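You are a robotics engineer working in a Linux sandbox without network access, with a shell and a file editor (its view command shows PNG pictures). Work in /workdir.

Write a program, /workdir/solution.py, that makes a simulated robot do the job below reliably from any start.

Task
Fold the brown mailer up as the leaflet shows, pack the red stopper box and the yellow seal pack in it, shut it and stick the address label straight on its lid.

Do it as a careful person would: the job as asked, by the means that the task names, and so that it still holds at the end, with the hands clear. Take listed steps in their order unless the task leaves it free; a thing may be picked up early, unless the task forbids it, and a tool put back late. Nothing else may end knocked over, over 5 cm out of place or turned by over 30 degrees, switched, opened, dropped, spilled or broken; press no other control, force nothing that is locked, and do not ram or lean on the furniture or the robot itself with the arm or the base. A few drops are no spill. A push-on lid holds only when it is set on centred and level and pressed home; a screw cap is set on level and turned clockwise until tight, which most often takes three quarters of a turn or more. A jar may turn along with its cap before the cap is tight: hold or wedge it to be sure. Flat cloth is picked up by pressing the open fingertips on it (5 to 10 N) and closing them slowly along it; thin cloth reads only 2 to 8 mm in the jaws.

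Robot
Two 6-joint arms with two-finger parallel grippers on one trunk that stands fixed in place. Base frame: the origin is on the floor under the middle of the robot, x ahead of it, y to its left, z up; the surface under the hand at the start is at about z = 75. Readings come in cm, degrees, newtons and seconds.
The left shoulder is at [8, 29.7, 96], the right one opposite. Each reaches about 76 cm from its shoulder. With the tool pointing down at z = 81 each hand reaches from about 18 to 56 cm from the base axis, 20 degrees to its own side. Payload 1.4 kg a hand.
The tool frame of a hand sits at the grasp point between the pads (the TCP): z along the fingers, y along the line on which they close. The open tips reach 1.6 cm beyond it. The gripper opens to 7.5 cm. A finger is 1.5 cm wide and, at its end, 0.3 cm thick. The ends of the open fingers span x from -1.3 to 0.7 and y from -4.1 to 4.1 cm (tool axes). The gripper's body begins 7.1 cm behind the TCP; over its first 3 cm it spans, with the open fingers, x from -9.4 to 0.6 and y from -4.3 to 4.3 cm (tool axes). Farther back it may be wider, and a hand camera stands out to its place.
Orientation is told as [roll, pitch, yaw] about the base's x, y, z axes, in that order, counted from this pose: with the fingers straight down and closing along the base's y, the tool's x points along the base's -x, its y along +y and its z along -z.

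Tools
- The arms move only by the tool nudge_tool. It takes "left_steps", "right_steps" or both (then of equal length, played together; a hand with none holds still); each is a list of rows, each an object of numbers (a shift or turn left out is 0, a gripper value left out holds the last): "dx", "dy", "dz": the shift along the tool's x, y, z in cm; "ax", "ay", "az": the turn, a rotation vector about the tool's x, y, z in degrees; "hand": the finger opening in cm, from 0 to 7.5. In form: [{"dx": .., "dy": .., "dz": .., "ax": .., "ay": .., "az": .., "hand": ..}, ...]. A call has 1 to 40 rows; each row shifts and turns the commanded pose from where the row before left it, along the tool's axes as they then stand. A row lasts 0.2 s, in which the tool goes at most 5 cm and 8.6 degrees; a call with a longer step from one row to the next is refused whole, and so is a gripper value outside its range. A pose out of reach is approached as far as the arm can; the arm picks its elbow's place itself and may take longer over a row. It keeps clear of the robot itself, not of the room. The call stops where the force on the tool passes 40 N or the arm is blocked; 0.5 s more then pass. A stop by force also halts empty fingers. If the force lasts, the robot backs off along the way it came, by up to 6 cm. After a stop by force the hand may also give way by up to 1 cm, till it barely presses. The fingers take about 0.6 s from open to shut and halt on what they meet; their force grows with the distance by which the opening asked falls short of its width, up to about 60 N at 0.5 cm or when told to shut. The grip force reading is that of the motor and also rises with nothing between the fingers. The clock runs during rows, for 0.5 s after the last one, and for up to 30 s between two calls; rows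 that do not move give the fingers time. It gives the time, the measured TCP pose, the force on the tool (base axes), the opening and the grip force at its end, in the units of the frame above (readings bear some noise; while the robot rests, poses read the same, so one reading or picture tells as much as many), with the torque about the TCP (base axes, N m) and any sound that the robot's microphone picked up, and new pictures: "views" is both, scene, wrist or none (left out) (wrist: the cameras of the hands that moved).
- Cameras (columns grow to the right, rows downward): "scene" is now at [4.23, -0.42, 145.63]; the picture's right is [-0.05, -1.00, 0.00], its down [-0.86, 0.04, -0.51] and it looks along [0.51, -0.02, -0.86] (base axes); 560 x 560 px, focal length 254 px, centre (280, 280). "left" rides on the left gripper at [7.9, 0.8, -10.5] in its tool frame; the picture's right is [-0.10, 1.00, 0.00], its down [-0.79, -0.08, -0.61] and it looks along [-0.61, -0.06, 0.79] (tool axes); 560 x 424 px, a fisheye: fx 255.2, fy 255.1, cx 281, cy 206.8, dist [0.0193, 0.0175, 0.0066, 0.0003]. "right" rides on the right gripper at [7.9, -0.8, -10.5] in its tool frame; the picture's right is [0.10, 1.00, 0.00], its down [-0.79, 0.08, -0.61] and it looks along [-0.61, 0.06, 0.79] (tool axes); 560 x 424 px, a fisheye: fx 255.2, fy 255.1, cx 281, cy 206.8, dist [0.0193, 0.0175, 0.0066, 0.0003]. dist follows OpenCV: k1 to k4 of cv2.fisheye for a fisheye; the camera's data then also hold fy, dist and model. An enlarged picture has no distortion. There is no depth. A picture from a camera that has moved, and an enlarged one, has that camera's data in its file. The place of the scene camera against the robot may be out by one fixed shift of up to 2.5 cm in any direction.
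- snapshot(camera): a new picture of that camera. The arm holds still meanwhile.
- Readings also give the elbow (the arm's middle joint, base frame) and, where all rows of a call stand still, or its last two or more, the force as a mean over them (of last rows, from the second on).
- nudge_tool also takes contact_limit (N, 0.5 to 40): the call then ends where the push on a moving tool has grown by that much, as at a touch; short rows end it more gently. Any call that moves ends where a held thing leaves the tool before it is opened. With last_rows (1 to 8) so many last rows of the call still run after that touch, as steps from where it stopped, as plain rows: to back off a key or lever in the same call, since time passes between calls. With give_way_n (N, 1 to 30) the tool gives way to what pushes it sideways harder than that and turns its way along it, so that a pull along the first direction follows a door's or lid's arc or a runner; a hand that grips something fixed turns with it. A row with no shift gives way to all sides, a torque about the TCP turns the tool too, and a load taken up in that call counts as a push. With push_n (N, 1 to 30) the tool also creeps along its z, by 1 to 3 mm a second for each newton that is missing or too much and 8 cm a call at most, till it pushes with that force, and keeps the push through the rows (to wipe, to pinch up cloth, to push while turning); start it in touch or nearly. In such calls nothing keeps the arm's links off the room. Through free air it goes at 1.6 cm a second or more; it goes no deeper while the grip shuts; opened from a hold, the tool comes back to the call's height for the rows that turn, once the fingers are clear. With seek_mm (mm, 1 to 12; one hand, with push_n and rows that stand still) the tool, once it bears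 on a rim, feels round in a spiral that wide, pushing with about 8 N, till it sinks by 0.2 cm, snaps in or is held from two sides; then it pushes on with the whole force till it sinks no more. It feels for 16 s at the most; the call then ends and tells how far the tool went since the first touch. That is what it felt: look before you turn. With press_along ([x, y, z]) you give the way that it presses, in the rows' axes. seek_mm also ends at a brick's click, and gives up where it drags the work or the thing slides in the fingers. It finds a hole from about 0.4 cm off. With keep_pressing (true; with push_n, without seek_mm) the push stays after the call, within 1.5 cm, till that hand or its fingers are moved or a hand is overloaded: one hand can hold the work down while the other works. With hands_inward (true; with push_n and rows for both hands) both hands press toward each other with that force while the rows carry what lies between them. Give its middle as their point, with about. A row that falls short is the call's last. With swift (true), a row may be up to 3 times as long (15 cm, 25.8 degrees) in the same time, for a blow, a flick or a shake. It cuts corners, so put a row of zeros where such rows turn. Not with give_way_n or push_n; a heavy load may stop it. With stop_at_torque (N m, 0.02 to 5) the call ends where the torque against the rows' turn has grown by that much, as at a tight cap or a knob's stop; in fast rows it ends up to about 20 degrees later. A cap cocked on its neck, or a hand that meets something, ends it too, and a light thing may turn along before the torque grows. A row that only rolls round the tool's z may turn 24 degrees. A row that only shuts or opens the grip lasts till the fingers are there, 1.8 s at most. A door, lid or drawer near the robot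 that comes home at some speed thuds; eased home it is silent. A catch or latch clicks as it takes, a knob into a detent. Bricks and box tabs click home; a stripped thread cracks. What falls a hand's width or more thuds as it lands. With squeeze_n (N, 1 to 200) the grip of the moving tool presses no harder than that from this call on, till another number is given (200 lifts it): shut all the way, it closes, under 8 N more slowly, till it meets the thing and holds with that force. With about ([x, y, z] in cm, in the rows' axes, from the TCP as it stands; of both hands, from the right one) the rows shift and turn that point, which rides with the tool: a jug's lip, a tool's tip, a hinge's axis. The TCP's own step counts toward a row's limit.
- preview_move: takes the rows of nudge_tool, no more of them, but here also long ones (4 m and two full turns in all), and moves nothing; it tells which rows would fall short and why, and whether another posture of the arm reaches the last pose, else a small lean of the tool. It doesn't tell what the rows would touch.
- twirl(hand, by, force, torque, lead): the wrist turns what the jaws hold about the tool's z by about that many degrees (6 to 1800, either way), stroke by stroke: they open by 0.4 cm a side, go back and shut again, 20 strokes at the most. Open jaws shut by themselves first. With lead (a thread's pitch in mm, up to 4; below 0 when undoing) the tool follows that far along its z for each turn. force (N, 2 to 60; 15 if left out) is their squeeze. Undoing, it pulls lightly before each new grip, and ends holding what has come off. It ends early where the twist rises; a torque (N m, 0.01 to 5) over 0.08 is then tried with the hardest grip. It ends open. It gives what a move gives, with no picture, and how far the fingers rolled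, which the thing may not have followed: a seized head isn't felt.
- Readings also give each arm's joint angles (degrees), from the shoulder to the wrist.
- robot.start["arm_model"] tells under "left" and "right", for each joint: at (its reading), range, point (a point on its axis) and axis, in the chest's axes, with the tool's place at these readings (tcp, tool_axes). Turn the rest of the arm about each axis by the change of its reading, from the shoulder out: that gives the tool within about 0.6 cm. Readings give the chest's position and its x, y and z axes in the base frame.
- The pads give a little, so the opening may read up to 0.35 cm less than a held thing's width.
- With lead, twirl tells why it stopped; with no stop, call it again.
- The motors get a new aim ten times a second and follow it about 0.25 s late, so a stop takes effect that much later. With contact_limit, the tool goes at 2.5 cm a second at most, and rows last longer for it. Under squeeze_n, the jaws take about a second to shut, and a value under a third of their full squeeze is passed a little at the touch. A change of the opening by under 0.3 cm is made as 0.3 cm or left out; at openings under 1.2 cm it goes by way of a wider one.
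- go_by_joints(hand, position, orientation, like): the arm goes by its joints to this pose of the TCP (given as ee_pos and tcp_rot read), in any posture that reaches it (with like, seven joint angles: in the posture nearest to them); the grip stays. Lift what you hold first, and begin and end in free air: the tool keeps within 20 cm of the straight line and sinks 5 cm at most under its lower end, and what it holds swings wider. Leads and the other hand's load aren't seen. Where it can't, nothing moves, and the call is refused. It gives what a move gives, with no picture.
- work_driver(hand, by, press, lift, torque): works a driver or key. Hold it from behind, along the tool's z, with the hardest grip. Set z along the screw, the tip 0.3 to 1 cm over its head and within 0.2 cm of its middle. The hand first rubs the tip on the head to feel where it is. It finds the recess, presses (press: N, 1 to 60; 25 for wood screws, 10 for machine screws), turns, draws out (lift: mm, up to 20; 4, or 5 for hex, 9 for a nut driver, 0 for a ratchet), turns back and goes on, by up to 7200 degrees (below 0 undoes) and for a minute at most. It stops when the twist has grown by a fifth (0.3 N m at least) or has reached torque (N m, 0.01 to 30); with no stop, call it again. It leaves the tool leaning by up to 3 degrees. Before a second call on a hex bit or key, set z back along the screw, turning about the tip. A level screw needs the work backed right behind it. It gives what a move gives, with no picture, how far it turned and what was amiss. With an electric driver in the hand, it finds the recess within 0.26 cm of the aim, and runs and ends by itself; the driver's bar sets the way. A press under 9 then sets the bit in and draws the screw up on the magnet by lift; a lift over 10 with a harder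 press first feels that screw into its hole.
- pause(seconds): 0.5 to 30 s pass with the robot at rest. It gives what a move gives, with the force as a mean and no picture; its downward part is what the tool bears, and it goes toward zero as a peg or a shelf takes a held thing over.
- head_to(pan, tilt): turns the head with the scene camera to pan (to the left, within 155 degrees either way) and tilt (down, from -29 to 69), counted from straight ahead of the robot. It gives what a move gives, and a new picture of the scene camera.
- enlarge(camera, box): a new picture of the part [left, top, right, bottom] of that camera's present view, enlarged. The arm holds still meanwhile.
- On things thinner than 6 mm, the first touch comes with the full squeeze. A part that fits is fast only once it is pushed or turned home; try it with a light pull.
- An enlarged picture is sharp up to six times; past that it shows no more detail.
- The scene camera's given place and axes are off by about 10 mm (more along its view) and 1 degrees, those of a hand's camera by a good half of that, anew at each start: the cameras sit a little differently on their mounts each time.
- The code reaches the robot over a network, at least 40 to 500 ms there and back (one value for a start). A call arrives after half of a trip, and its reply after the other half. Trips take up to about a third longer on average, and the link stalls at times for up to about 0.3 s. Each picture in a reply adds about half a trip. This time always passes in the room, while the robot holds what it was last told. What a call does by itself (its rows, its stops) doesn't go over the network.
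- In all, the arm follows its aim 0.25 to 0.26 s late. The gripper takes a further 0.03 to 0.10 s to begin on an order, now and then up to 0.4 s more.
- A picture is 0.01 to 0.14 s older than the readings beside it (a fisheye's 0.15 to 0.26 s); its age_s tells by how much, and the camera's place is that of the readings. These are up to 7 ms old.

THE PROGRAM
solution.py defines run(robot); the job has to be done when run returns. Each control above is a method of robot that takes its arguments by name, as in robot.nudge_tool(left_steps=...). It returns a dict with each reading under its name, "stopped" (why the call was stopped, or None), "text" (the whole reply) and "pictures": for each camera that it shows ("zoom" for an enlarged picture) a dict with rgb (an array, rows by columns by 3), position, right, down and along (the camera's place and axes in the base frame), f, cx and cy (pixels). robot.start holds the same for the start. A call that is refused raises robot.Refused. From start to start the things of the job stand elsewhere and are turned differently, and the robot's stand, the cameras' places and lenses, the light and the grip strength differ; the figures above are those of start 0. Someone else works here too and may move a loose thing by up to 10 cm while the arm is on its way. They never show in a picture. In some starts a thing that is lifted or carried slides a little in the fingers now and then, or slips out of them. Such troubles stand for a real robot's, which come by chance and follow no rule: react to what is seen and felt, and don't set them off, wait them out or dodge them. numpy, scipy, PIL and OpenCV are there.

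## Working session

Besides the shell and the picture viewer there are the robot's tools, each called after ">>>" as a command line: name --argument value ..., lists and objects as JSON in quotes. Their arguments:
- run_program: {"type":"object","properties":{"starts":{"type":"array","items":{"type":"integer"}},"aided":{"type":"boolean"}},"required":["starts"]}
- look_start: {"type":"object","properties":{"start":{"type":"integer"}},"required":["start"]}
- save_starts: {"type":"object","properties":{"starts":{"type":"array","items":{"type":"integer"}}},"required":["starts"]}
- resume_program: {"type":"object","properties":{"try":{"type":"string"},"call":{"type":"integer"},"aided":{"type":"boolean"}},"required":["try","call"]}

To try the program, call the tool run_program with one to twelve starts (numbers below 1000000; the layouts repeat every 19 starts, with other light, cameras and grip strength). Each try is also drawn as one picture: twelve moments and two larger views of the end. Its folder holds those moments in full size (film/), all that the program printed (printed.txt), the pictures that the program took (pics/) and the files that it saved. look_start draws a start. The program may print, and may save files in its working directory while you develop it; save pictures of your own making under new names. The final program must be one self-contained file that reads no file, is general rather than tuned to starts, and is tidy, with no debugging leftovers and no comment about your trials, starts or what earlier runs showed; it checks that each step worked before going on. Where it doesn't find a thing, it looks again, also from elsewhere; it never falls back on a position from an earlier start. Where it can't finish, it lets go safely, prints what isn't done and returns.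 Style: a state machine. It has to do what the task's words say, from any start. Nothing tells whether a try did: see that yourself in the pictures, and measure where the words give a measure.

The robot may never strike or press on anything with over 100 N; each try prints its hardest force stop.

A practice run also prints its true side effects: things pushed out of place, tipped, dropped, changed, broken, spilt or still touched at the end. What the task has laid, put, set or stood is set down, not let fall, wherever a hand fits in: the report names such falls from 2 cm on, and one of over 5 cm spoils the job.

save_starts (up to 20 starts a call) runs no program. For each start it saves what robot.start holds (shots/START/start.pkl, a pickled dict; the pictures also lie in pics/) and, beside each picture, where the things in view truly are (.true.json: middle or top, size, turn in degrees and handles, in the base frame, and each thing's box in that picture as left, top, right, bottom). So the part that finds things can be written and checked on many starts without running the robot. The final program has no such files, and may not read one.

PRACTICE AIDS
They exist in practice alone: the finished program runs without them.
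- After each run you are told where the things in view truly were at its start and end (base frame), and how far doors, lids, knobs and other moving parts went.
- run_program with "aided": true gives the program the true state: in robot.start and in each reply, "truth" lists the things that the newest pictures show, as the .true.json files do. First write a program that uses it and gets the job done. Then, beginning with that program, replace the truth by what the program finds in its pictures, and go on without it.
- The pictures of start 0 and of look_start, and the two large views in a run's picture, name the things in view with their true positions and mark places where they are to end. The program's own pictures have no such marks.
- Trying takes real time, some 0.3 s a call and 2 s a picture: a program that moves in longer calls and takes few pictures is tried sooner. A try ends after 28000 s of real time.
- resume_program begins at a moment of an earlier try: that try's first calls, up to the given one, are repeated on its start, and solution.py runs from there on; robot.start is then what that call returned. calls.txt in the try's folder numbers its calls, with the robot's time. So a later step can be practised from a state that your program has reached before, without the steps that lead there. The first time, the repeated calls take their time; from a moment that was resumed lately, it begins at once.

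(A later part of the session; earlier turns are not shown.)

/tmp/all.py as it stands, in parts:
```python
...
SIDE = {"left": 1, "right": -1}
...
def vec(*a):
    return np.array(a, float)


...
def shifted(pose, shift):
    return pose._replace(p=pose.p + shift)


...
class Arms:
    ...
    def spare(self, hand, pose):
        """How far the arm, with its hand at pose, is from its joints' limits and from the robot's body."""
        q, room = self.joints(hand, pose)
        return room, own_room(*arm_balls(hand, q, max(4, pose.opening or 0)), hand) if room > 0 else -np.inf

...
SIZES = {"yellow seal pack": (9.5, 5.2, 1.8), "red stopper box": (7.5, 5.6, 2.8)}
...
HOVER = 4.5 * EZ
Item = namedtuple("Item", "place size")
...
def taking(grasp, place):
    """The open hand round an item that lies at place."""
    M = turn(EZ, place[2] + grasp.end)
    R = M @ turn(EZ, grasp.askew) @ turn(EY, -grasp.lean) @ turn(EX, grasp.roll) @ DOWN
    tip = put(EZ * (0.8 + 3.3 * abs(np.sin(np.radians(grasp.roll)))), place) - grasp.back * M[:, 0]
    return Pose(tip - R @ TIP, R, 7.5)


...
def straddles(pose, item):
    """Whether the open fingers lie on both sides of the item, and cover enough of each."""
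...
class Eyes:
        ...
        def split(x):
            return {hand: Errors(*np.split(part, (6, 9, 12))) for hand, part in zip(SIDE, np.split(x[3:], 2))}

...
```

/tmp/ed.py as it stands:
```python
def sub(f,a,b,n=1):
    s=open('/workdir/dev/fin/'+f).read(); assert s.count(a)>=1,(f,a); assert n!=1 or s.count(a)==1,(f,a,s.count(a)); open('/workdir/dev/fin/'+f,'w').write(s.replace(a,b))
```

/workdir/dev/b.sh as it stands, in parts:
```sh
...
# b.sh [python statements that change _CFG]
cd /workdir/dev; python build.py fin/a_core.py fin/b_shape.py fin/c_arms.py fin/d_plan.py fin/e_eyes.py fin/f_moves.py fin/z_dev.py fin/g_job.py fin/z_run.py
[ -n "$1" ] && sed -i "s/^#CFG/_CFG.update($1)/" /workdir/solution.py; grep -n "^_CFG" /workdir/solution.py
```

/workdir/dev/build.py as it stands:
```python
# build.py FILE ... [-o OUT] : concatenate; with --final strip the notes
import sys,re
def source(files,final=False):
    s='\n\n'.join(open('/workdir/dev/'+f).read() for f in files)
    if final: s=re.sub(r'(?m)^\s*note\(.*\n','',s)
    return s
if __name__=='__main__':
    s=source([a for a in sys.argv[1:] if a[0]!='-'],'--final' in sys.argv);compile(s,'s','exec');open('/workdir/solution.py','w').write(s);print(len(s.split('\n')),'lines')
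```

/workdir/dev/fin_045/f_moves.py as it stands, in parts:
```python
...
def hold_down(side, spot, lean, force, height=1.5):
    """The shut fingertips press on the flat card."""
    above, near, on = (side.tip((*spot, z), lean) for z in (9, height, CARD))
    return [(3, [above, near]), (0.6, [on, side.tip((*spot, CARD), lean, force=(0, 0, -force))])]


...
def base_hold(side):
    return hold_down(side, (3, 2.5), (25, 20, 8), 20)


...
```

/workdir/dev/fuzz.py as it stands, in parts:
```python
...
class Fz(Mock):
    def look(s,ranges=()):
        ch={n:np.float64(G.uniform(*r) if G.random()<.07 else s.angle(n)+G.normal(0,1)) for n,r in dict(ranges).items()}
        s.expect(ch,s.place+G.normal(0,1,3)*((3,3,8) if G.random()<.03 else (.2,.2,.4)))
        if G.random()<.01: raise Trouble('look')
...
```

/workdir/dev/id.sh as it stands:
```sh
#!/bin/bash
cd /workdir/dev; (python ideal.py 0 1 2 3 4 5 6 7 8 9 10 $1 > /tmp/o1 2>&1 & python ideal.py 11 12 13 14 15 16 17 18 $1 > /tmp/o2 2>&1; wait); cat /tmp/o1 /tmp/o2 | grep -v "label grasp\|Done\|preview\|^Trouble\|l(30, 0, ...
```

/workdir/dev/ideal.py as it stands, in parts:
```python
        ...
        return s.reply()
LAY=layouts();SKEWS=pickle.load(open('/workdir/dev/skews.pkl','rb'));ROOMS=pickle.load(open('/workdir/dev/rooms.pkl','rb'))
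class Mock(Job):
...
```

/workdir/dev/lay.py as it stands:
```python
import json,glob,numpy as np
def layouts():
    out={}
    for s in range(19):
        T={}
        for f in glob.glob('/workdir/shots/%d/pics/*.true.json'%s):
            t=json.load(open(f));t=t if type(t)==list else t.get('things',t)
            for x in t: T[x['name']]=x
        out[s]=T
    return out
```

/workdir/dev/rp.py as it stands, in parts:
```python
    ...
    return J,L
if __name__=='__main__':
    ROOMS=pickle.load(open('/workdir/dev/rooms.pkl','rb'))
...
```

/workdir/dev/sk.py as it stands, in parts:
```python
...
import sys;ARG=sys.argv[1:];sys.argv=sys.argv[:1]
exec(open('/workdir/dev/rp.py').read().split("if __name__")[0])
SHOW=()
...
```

```bash
cd /workdir/dev; cat > /tmp/e1.py <<'E'
exec(open('/tmp/ed.py').read())
sub('f_moves.py',"hold_down(side, (3, 2.5), (25, 20, 8), 20)","hold_down(side, (3, 3), (25, 24, 4), 20)")
E
python /tmp/e1.py; ./id.sh | sed 's/stations[^;]*;//; s/scoop right (.right., 25);//; s/calls [0-9]* //'
```

```text
 0; TROUBLE too many indices for array: array is 1-dimensional, but 2 were indexed Traceback (most recent call last):; File "/tmp/all.py", line 2203, in run; self.park(); ~~~~~~~~~^^; File "/tmp/all.py", line 2003, in park; self.travel(hand, parking(hand)); ~~~~~~~~~~~^^^^^^^^^^^^^^^^^^^^^; File "/tmp/all.py", line 1974, in travel; self.arms.go(hand, *self.arms.way_to(hand, pose, self.obstacles(but), want), *more); ~~~~~~~~~~~~~~~~^^^^^^^^^^^^^^^^^^^^^^^^^^^^^^^^^^^^^^^; File "/tmp/all.py", line 775, in way_to; route, tight = Obstacles(self, hand, points).route(start, goal, opening, want); ~~~~~~~~~~~~~~~~~~~~~~~~~~~~~~~~~~~^^^^^^^^^^^^^^^^^^^^^^^^^^^^; File "/tmp/all.py", line 294, in route
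 1; TROUBLE too many indices for array: array is 1-dimensional, but 2 were indexed Traceback (most recent call last):; File "/tmp/all.py", line 2203, in run; self.park(); ~~~~~~~~~^^; File "/tmp/all.py", line 2003, in park; self.travel(hand, parking(hand)); ~~~~~~~~~~~^^^^^^^^^^^^^^^^^^^^^; File "/tmp/all.py", line 1974, in travel; self.arms.go(hand, *self.arms.way_to(hand, pose, self.obstacles(but), want), *more); ~~~~~~~~~~~~~~~~^^^^^^^^^^^^^^^^^^^^^^^^^^^^^^^^^^^^^^^; File "/tmp/all.py", line 775, in way_to; route, tight = Obstacles(self, hand, points).route(start, goal, opening, want); ~~~~~~~~~~~~~~~~~~~~~~~~~~~~~~~~~~~^^^^^^^^^^^^^^^^^^^^^^^^^^^^; File "/tmp/all.py", line 294, in route
 2; TROUBLE too many indices for array: array is 1-dimensional, but 2 were indexed Traceback (most recent call last):; File "/tmp/all.py", line 2203, in run; self.park(); ~~~~~~~~~^^; File "/tmp/all.py", line 2003, in park; self.travel(hand, parking(hand)); ~~~~~~~~~~~^^^^^^^^^^^^^^^^^^^^^; File "/tmp/all.py", line 1974, in travel; self.arms.go(hand, *self.arms.way_to(hand, pose, self.obstacles(but), want), *more); ~~~~~~~~~~~~~~~~^^^^^^^^^^^^^^^^^^^^^^^^^^^^^^^^^^^^^^^; File "/tmp/all.py", line 775, in way_to; route, tight = Obstacles(self, hand, points).route(start, goal, opening, want); ~~~~~~~~~~~~~~~~~~~~~~~~~~~~~~~~~~~^^^^^^^^^^^^^^^^^^^^^^^^^^^^; File "/tmp/all.py", line 294, in route
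 3; TROUBLE too many indices for array: array is 1-dimensional, but 2 were indexed Traceback (most recent call last):; File "/tmp/all.py", line 2203, in run; self.park(); ~~~~~~~~~^^; File "/tmp/all.py", line 2003, in park; self.travel(hand, parking(hand)); ~~~~~~~~~~~^^^^^^^^^^^^^^^^^^^^^; File "/tmp/all.py", line 1974, in travel; self.arms.go(hand, *self.arms.way_to(hand, pose, self.obstacles(but), want), *more); ~~~~~~~~~~~~~~~~^^^^^^^^^^^^^^^^^^^^^^^^^^^^^^^^^^^^^^^; File "/tmp/all.py", line 775, in way_to; route, tight = Obstacles(self, hand, points).route(start, goal, opening, want); ~~~~~~~~~~~~~~~~~~~~~~~~~~~~~~~~~~~^^^^^^^^^^^^^^^^^^^^^^^^^^^^; File "/tmp/all.py", line 294, in route
 4; TROUBLE too many indices for array: array is 1-dimensional, but 2 were indexed Traceback (most recent call last):; File "/tmp/all.py", line 2203, in run; self.park(); ~~~~~~~~~^^; File "/tmp/all.py", line 2003, in park; self.travel(hand, parking(hand)); ~~~~~~~~~~~^^^^^^^^^^^^^^^^^^^^^; File "/tmp/all.py", line 1974, in travel; self.arms.go(hand, *self.arms.way_to(hand, pose, self.obstacles(but), want), *more); ~~~~~~~~~~~~~~~~^^^^^^^^^^^^^^^^^^^^^^^^^^^^^^^^^^^^^^^; File "/tmp/all.py", line 775, in way_to; route, tight = Obstacles(self, hand, points).route(start, goal, opening, want); ~~~~~~~~~~~~~~~~~~~~~~~~~~~~~~~~~~~^^^^^^^^^^^^^^^^^^^^^^^^^^^^; File "/tmp/all.py", line 294, in route
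 5; TROUBLE too many indices for array: array is 1-dimensional, but 2 were indexed Traceback (most recent call last):; File "/tmp/all.py", line 2203, in run; self.park(); ~~~~~~~~~^^; File "/tmp/all.py", line 2003, in park; self.travel(hand, parking(hand)); ~~~~~~~~~~~^^^^^^^^^^^^^^^^^^^^^; File "/tmp/all.py", line 1974, in travel; self.arms.go(hand, *self.arms.way_to(hand, pose, self.obstacles(but), want), *more); ~~~~~~~~~~~~~~~~^^^^^^^^^^^^^^^^^^^^^^^^^^^^^^^^^^^^^^^; File "/tmp/all.py", line 775, in way_to; route, tight = Obstacles(self, hand, points).route(start, goal, opening, want); ~~~~~~~~~~~~~~~~~~~~~~~~~~~~~~~~~~~^^^^^^^^^^^^^^^^^^^^^^^^^^^^; File "/tmp/all.py", line 294, in route
 6; TROUBLE too many indices for array: array is 1-dimensional, but 2 were indexed Traceback (most recent call last):; File "/tmp/all.py", line 2203, in run; self.park(); ~~~~~~~~~^^; File "/tmp/all.py", line 2003, in park; self.travel(hand, parking(hand)); ~~~~~~~~~~~^^^^^^^^^^^^^^^^^^^^^; File "/tmp/all.py", line 1974, in travel; self.arms.go(hand, *self.arms.way_to(hand, pose, self.obstacles(but), want), *more); ~~~~~~~~~~~~~~~~^^^^^^^^^^^^^^^^^^^^^^^^^^^^^^^^^^^^^^^; File "/tmp/all.py", line 775, in way_to; route, tight = Obstacles(self, hand, points).route(start, goal, opening, want); ~~~~~~~~~~~~~~~~~~~~~~~~~~~~~~~~~~~^^^^^^^^^^^^^^^^^^^^^^^^^^^^; File "/tmp/all.py", line 294, in route
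 7; TROUBLE too many indices for array: array is 1-dimensional, but 2 were indexed Traceback (most recent call last):; File "/tmp/all.py", line 2203, in run; self.park(); ~~~~~~~~~^^; File "/tmp/all.py", line 2003, in park; self.travel(hand, parking(hand)); ~~~~~~~~~~~^^^^^^^^^^^^^^^^^^^^^; File "/tmp/all.py", line 1974, in travel; self.arms.go(hand, *self.arms.way_to(hand, pose, self.obstacles(but), want), *more); ~~~~~~~~~~~~~~~~^^^^^^^^^^^^^^^^^^^^^^^^^^^^^^^^^^^^^^^; File "/tmp/all.py", line 775, in way_to; route, tight = Obstacles(self, hand, points).route(start, goal, opening, want); ~~~~~~~~~~~~~~~~~~~~~~~~~~~~~~~~~~~^^^^^^^^^^^^^^^^^^^^^^^^^^^^; File "/tmp/all.py", line 294, in route
 8; TROUBLE too many indices for array: array is 1-dimensional, but 2 were indexed Traceback (most recent call last):; File "/tmp/all.py", line 2203, in run; self.park(); ~~~~~~~~~^^; File "/tmp/all.py", line 2003, in park; self.travel(hand, parking(hand)); ~~~~~~~~~~~^^^^^^^^^^^^^^^^^^^^^; File "/tmp/all.py", line 1974, in travel; self.arms.go(hand, *self.arms.way_to(hand, pose, self.obstacles(but), want), *more); ~~~~~~~~~~~~~~~~^^^^^^^^^^^^^^^^^^^^^^^^^^^^^^^^^^^^^^^; File "/tmp/all.py", line 775, in way_to; route, tight = Obstacles(self, hand, points).route(start, goal, opening, want); ~~~~~~~~~~~~~~~~~~~~~~~~~~~~~~~~~~~^^^^^^^^^^^^^^^^^^^^^^^^^^^^; File "/tmp/all.py", line 294, in route
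 9; TROUBLE too many indices for array: array is 1-dimensional, but 2 were indexed Traceback (most recent call last):; File "/tmp/all.py", line 2203, in run; self.park(); ~~~~~~~~~^^; File "/tmp/all.py", line 2003, in park; self.travel(hand, parking(hand)); ~~~~~~~~~~~^^^^^^^^^^^^^^^^^^^^^; File "/tmp/all.py", line 1974, in travel; self.arms.go(hand, *self.arms.way_to(hand, pose, self.obstacles(but), want), *more); ~~~~~~~~~~~~~~~~^^^^^^^^^^^^^^^^^^^^^^^^^^^^^^^^^^^^^^^; File "/tmp/all.py", line 775, in way_to; route, tight = Obstacles(self, hand, points).route(start, goal, opening, want); ~~~~~~~~~~~~~~~~~~~~~~~~~~~~~~~~~~~^^^^^^^^^^^^^^^^^^^^^^^^^^^^; File "/tmp/all.py", line 294, in route
 10; TROUBLE too many indices for array: array is 1-dimensional, but 2 were indexed Traceback (most recent call last):; File "/tmp/all.py", line 2203, in run; self.park(); ~~~~~~~~~^^; File "/tmp/all.py", line 2003, in park; self.travel(hand, parking(hand)); ~~~~~~~~~~~^^^^^^^^^^^^^^^^^^^^^; File "/tmp/all.py", line 1974, in travel; self.arms.go(hand, *self.arms.way_to(hand, pose, self.obstacles(but), want), *more); ~~~~~~~~~~~~~~~~^^^^^^^^^^^^^^^^^^^^^^^^^^^^^^^^^^^^^^^; File "/tmp/all.py", line 775, in way_to; route, tight = Obstacles(self, hand, points).route(start, goal, opening, want); ~~~~~~~~~~~~~~~~~~~~~~~~~~~~~~~~~~~^^^^^^^^^^^^^^^^^^^^^^^^^^^^; File "/tmp/all.py", line 294, in rout
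 11; TROUBLE too many indices for array: array is 1-dimensional, but 2 were indexed Traceback (most recent call last):; File "/tmp/all.py", line 2203, in run; self.park(); ~~~~~~~~~^^; File "/tmp/all.py", line 2003, in park; self.travel(hand, parking(hand)); ~~~~~~~~~~~^^^^^^^^^^^^^^^^^^^^^; File "/tmp/all.py", line 1974, in travel; self.arms.go(hand, *self.arms.way_to(hand, pose, self.obstacles(but), want), *more); ~~~~~~~~~~~~~~~~^^^^^^^^^^^^^^^^^^^^^^^^^^^^^^^^^^^^^^^; File "/tmp/all.py", line 775, in way_to; route, tight = Obstacles(self, hand, points).route(start, goal, opening, want); ~~~~~~~~~~~~~~~~~~~~~~~~~~~~~~~~~~~^^^^^^^^^^^^^^^^^^^^^^^^^^^^; File "/tmp/all.py", line 294, in rout
 12; TROUBLE too many indices for array: array is 1-dimensional, but 2 were indexed Traceback (most recent call last):; File "/tmp/all.py", line 2203, in run; self.park(); ~~~~~~~~~^^; File "/tmp/all.py", line 2003, in park; self.travel(hand, parking(hand)); ~~~~~~~~~~~^^^^^^^^^^^^^^^^^^^^^; File "/tmp/all.py", line 1974, in travel; self.arms.go(hand, *self.arms.way_to(hand, pose, self.obstacles(but), want), *more); ~~~~~~~~~~~~~~~~^^^^^^^^^^^^^^^^^^^^^^^^^^^^^^^^^^^^^^^; File "/tmp/all.py", line 775, in way_to; route, tight = Obstacles(self, hand, points).route(start, goal, opening, want); ~~~~~~~~~~~~~~~~~~~~~~~~~~~~~~~~~~~^^^^^^^^^^^^^^^^^^^^^^^^^^^^; File "/tmp/all.py", line 294, in rout
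 13; TROUBLE too many indices for array: array is 1-dimensional, but 2 were indexed Traceback (most recent call last):; File "/tmp/all.py", line 2203, in run; self.park(); ~~~~~~~~~^^; File "/tmp/all.py", line 2003, in park; self.travel(hand, parking(hand)); ~~~~~~~~~~~^^^^^^^^^^^^^^^^^^^^^; File "/tmp/all.py", line 1974, in travel; self.arms.go(hand, *self.arms.way_to(hand, pose, self.obstacles(but), want), *more); ~~~~~~~~~~~~~~~~^^^^^^^^^^^^^^^^^^^^^^^^^^^^^^^^^^^^^^^; File "/tmp/all.py", line 775, in way_to; route, tight = Obstacles(self, hand, points).route(start, goal, opening, want); ~~~~~~~~~~~~~~~~~~~~~~~~~~~~~~~~~~~^^^^^^^^^^^^^^^^^^^^^^^^^^^^; File "/tmp/all.py", line 294, in rout
 14; TROUBLE too many indices for array: array is 1-dimensional, but 2 were indexed Traceback (most recent call last):; File "/tmp/all.py", line 2203, in run; self.park(); ~~~~~~~~~^^; File "/tmp/all.py", line 2003, in park; self.travel(hand, parking(hand)); ~~~~~~~~~~~^^^^^^^^^^^^^^^^^^^^^; File "/tmp/all.py", line 1974, in travel; self.arms.go(hand, *self.arms.way_to(hand, pose, self.obstacles(but), want), *more); ~~~~~~~~~~~~~~~~^^^^^^^^^^^^^^^^^^^^^^^^^^^^^^^^^^^^^^^; File "/tmp/all.py", line 775, in way_to; route, tight = Obstacles(self, hand, points).route(start, goal, opening, want); ~~~~~~~~~~~~~~~~~~~~~~~~~~~~~~~~~~~^^^^^^^^^^^^^^^^^^^^^^^^^^^^; File "/tmp/all.py", line 294, in rout
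 15; TROUBLE too many indices for array: array is 1-dimensional, but 2 were indexed Traceback (most recent call last):; File "/tmp/all.py", line 2203, in run; self.park(); ~~~~~~~~~^^; File "/tmp/all.py", line 2003, in park; self.travel(hand, parking(hand)); ~~~~~~~~~~~^^^^^^^^^^^^^^^^^^^^^; File "/tmp/all.py", line 1974, in travel; self.arms.go(hand, *self.arms.way_to(hand, pose, self.obstacles(but), want), *more); ~~~~~~~~~~~~~~~~^^^^^^^^^^^^^^^^^^^^^^^^^^^^^^^^^^^^^^^; File "/tmp/all.py", line 775, in way_to; route, tight = Obstacles(self, hand, points).route(start, goal, opening, want); ~~~~~~~~~~~~~~~~~~~~~~~~~~~~~~~~~~~^^^^^^^^^^^^^^^^^^^^^^^^^^^^; File "/tmp/all.py", line 294, in rout
 16; TROUBLE too many indices for array: array is 1-dimensional, but 2 were indexed Traceback (most recent call last):; File "/tmp/all.py", line 2203, in run; self.park(); ~~~~~~~~~^^; File "/tmp/all.py", line 2003, in park; self.travel(hand, parking(hand)); ~~~~~~~~~~~^^^^^^^^^^^^^^^^^^^^^; File "/tmp/all.py", line 1974, in travel; self.arms.go(hand, *self.arms.way_to(hand, pose, self.obstacles(but), want), *more); ~~~~~~~~~~~~~~~~^^^^^^^^^^^^^^^^^^^^^^^^^^^^^^^^^^^^^^^; File "/tmp/all.py", line 775, in way_to; route, tight = Obstacles(self, hand, points).route(start, goal, opening, want); ~~~~~~~~~~~~~~~~~~~~~~~~~~~~~~~~~~~^^^^^^^^^^^^^^^^^^^^^^^^^^^^; File "/tmp/all.py", line 294, in rout
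 17; TROUBLE too many indices for array: array is 1-dimensional, but 2 were indexed Traceback (most recent call last):; File "/tmp/all.py", line 2203, in run; self.park(); ~~~~~~~~~^^; File "/tmp/all.py", line 2003, in park; self.travel(hand, parking(hand)); ~~~~~~~~~~~^^^^^^^^^^^^^^^^^^^^^; File "/tmp/all.py", line 1974, in travel; self.arms.go(hand, *self.arms.way_to(hand, pose, self.obstacles(but), want), *more); ~~~~~~~~~~~~~~~~^^^^^^^^^^^^^^^^^^^^^^^^^^^^^^^^^^^^^^^; File "/tmp/all.py", line 775, in way_to; route, tight = Obstacles(self, hand, points).route(start, goal, opening, want); ~~~~~~~~~~~~~~~~~~~~~~~~~~~~~~~~~~~^^^^^^^^^^^^^^^^^^^^^^^^^^^^; File "/tmp/all.py", line 294, in rout
 18; TROUBLE too many indices for array: array is 1-dimensional, but 2 were indexed Traceback (most recent call last):; File "/tmp/all.py", line 2203, in run; self.park(); ~~~~~~~~~^^; File "/tmp/all.py", line 2003, in park; self.travel(hand, parking(hand)); ~~~~~~~~~~~^^^^^^^^^^^^^^^^^^^^^; File "/tmp/all.py", line 1974, in travel; self.arms.go(hand, *self.arms.way_to(hand, pose, self.obstacles(but), want), *more); ~~~~~~~~~~~~~~~~^^^^^^^^^^^^^^^^^^^^^^^^^^^^^^^^^^^^^^^; File "/tmp/all.py", line 775, in way_to; route, tight = Obstacles(self, hand, points).route(start, goal, opening, want); ~~~~~~~~~~~~~~~~~~~~~~~~~~~~~~~~~~~^^^^^^^^^^^^^^^^^^^^^^^^^^^^; File "/tmp/all.py", line 294, in rout
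```

```bash
cd /workdir/dev; grep -m1 -B6 "^IndexError" /tmp/o1 | cut -c1-160; grep -n "def gaps\|def arm_room\|^gaps\|^arm_room" fin/*.py *.py | head; sed -i 's/cut -c1-700/sed "s\/Traceback.*\/TB\/; s\/stations[^;]*;\/\/; s\/scoop right (.right., 25);\/\/; s\/calls [0-9]* \/\/" | cut -c1-420/' id.sh
```

```text
  File "/workdir/dev/fitg.py", line 12, in parts
    q,_=joints_for(h,p,R);pts,dirs,_,_=chain(h,q);T=lambda *a:p+R@vec(*a)
        ~~~~~~~~~~^^^^^^^
  File "/workdir/dev/core.py", line 61, in joints_for
    w = p - 16.63 * R[:, 2] - 4.4 * R[:, 0] - vec(6, 30 * s, 96)
                    ~^^^^^^
IndexError: too many indices for array: array is 1-dimensional, but 2 were indexed
fin/a_core.py:254:def gaps(a, b):
fin/a_core.py:259:def arm_room(a, b):
guard.py:34:def arm_room(L,R,ol=7.5,orr=7.5):
```

```bash
cd /workdir/dev; sed -i 's/\barm_room\b/room_between/g' fin/*.py ideal.py; head -12 ideal.py | cut -c1-200; ./id.sh
```

```text
"""Ideal-world dry run of the whole job: arms follow exactly, looks confirm the belief."""
import sys,pickle,time,traceback;sys.path.insert(0,'/workdir/dev')
from build import source
from lay import layouts
exec(compile(source(['fin/%s.py'%f for f in 'a_core b_shape c_arms d_plan e_eyes f_moves g_job'.split()]),'/tmp/all.py','exec'))
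open('/tmp/all.py','w').write(source(['fin/%s.py'%f for f in 'a_core b_shape c_arms d_plan e_eyes f_moves g_job'.split()]))
from guard import body_room,room_between
VERB=0;SEED=next((int(a[2:]) for a in sys.argv if a[:2]=='-s'),None)
def fmt(a): return ' '.join('%s%s'%(x[0][0],tuple(x[1])) if isinstance(x,tuple) and len(x)==2 and isinstance(x[1],Grasp) else '%.1f'%x if isinstance(x,(float,np.floating)) else str(np.round(x,1).tolis
def note(*a):
    if a[0]=='TROUBLE': print('    ',fmt(a));raise SystemExit
    if VERB or a[0] in ('stations','aside','shove','TROUBLE','label grasp') or (a[0]=='route' and a[3]>1.5): print('    ',fmt(a))
TB
```

```bash
cd /workdir/dev; sed -i '/^from guard import/d' ideal.py; ./id.sh
```

```text
 0;  plan 1.1s;  t 846 cpu 14 bodyr shut_lid/fold_wings/lower_lid -0.4;
 1;  plan 0.8s; shove (('back', 1), ('front', -1)) [35,2,0];  t 863 cpu 12 ;
 2;  plan 1.2s;  aside red stopper box l(0, 0, 0, 0, 0) [23.8,29.3,-47] [29.5,26,-49.7]; t 920 cpu 14 ;
 3;  plan 0.4s; shove (('front', 1), ('back', -1)) [35,2,0];  t 882 cpu 13 arms fold_back_ears/together -0.6;
 4;  plan 2.0s; scoop right ('right', 35); t 844 cpu 14 ;
 5;  plan 0.6s;  t 887 cpu 13 ;
 6;  plan 8.0s; aside red stopper box r(30, 0, 0, 10, 180) [20.7,21.5,-82] None; aside red stopper box r(30, 0, 0, 10, 180) [20.7,21.5,-82] None; aside red stopper box r(30, 0, 0, 10, 180) [20.7,21.5,-82] None;  aside red stopper box r(30, 0, 0, 10, 180) [20.7,21.5,-82] [34,20,20.3]; t 884 cpu 28 ;
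 7;  plan 2.0s;  aside yellow seal pack l(45, 0, -22, 0, 0) [64.3,23.8,73] [64,24.5,-5.4]; t 869 cpu 15 ;
 8;  plan 1.2s; shove (('back', 1), ('front', -1)) [35,2,0];  t 895 cpu 14 fixedr fold_back_ears/together 0.5;
 9;  plan 0.6s;  aside yellow seal pack l(52, 0, 0, 0, 0) [71.4,25.8,-42] [67,26,-3.8]; t 867 cpu 15 ;
 10;  plan 2.1s;  t 896 cpu 14 ;
 11;  plan 0.8s;  aside red stopper box l(45, 0, -12, 0, 0) [69.1,27,55] [67,27.5,-2.3]; t 876 cpu 15 Jl shut_lid/fold_wings/leave_wing -0.5;
 12;  plan 0.4s; shove (('front', -1), ('wing', 1)) [41.6,-3.9,-117.1]; aside yellow seal pack l(38, 1, 0, 0, 0) [62,17.2,-81] [62.5,24.5,-5.6]; shove (('front', -1), ('wing', 1)) [42.9,15.3,-104.3]; shove (('front', 1), ('tuck', -1)) [35,2,0];  t 998 cpu 17 bodyl shut_lid/fold_wings/leave_wing -0.6;
 13;  plan 32.1s; scoop left ('left', 35); t 869 cpu 44 ;
 14;  plan 4.2s;  t 856 cpu 17 ;
 15;  plan 11.2s; shove (('back', 1), ('front', -1)) [34,5,0];  t 905 cpu 24 ;
 16;  plan 0.5s; shove (('wing', 1), ('wing', -1)) [35,2,0];  t 868 cpu 13 ;
 17;  plan 0.4s; aside yellow seal pack l(52, 3, 17, 0, 0) [75.7,12.2,-44] [65.5,27.5,17.6];  t 887 cpu 14 ;
 18;  plan 1.4s;  t 897 cpu 14 ;
```

```bash
cd /workdir/dev; cat > /tmp/u2.py <<'E'
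import sys,glob;sys.argv=sys.argv[:1]
exec(open('/workdir/dev/rp.py').read().split("if __name__")[0])
np.set_printoptions(suppress=True,precision=1,linewidth=200)
K=pickle.load(open('/workdir/dev/skews.pkl','rb'))
class A(Arms):
    def __init__(s,k): s.skew,s.offset=K[k]
a=A(6);it=Item(vec(20.7,21.5,-82),SIZES['red stopper box'])
for h in SIDE:
  for rolls in ((0,),(10,-10),(14,-14)):
    R=[]
    for g in itertools.starmap(Grasp,itertools.product((30,24,38,12,0,-12,-24,45,52),(0,1,2,3),(0,12,-12,17,-17),rolls,(0,180))):
        p=taking(g,it.place)
        if not straddles(p,it): continue
        s=np.min([a.spare(h,x) for x in (p,shifted(p,HOVER))],0)
        if s[0]>2.5: R.append((round(s[1],1),round(s[0]),tuple(g)))
    print(h,*[str(r).replace('np.float64','').replace(' ','') for r in sorted(R,reverse=True)[:5]])
E
python /tmp/u2.py
```

```text
left ((-2.1),25,(0,0,12,0,0)) ((-2.2),25,(-24,0,0,0,0)) ((-2.2),7,(0,3,-12,0,180)) ((-2.3),26,(-24,1,0,0,0)) ((-2.3),24,(0,1,12,0,0))
left ((-0.5),31,(0,0,17,-10,0)) ((-0.6),31,(-24,0,0,-10,0)) ((-0.6),30,(0,1,17,-10,0)) ((-0.6),15,(0,3,-17,10,180)) ((-0.7),32,(0,0,12,-10,0))
left ((-1.3),28,(-24,0,-12,-14,0)) ((-1.4),7,(52,0,0,-14,0)) ((-1.5),29,(-24,1,-12,-14,0)) ((-1.5),3,(52,1,0,-14,0)) ((-1.6),31,(-24,2,-12,-14,0))
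right ((0.1),15,(52,2,17,0,180)) ((-0.1),14,(52,1,17,0,180)) ((-0.2),14,(52,2,12,0,180)) ((-0.3),13,(52,1,12,0,180)) ((-0.4),13,(45,2,17,0,180))
right ((0.6),15,(52,2,0,10,180)) ((0.6),13,(38,2,12,10,180)) ((0.5),14,(52,1,0,10,180)) ((0.5),13,(45,2,0,10,180)) ((0.4),13,(52,0,0,10,180))
right ((0.6),15,(52,1,0,14,180)) ((0.5),14,(52,0,0,14,180)) ((0.2),14,(52,2,-12,14,180)) ((0.2),13,(45,2,-12,14,180)) ((0.1),13,(52,1,-12,14,180))
```

```bash
cd /workdir/dev; ls; wc -l fin/*.py; cat b.sh; cat id.sh
```

```text
b.sh
blank.png
build.py
cal.pkl
cal.py
core.py
dry.py
e1.py
e2.py
e3.py
e4.py
exp0.py
f1.py
f2.py
f2_corner.py
f2_run31.py
f2_twohand.py
feas.py
fin
fin_040
fin_042
fin_045
fitg.py
fitg2.py
fitk.py
flt.sh
fp.py
fuzz.py
geom.py
gfit.py
guard.py
id.sh
ideal.py
it.py
lay.py
lg.sh
ls.sh
mc.sh
mcs.py
mk.py
mk1.py
mkset.py
mont.py
rd.py
rect.py
rep.py
rm.py
rooms.pkl
rooms19.pkl
rp.py
s1.py
s2.py
s3.py
sh.sh
sh2.sh
sim.py
sk.py
skews.pkl
t.sh
t3.py
t4.py
t_kin.py
tabs.py
top.py
vis.py
vt.py
vtest.py
wd.py
x1.py
x2.py
x3.py
x4.py
z_exp.py
   328 fin/a_core.py
   236 fin/b_shape.py
   216 fin/c_arms.py
   290 fin/d_plan.py
   379 fin/e_eyes.py
   424 fin/f_moves.py
   822 fin/g_job.py
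    35 fin/z_dev.py
    36 fin/z_run.py
  2766 total
#!/bin/bash
# b.sh [python statements that change _CFG]
cd /workdir/dev; python build.py fin/a_core.py fin/b_shape.py fin/c_arms.py fin/d_plan.py fin/e_eyes.py fin/f_moves.py fin/z_dev.py fin/g_job.py fin/z_run.py
[ -n "$1" ] && sed -i "s/^#CFG/_CFG.update($1)/" /workdir/solution.py; grep -n "^_CFG" /workdir/solution.py
#!/bin/bash
cd /workdir/dev; (python ideal.py 0 1 2 3 4 5 6 7 8 9 10 $1 > /tmp/o1 2>&1 & python ideal.py 11 12 13 14 15 16 17 18 $1 > /tmp/o2 2>&1; wait); cat /tmp/o1 /tmp/o2 | grep -v "label grasp\|Done\|preview\|^Trouble\|l(30, 0, 0, 0, 0)" | sed 's/\.0\([],]\)/\1/g' | tr -s ' ' | tr '\n' ';' | sed 's/== layout/\n/g' | sed "s/Traceback.*/TB/; s/stations[^;]*;//; s/scoop right (.right., 25);//; s/calls [0-9]* //" | cut -c1-420
```

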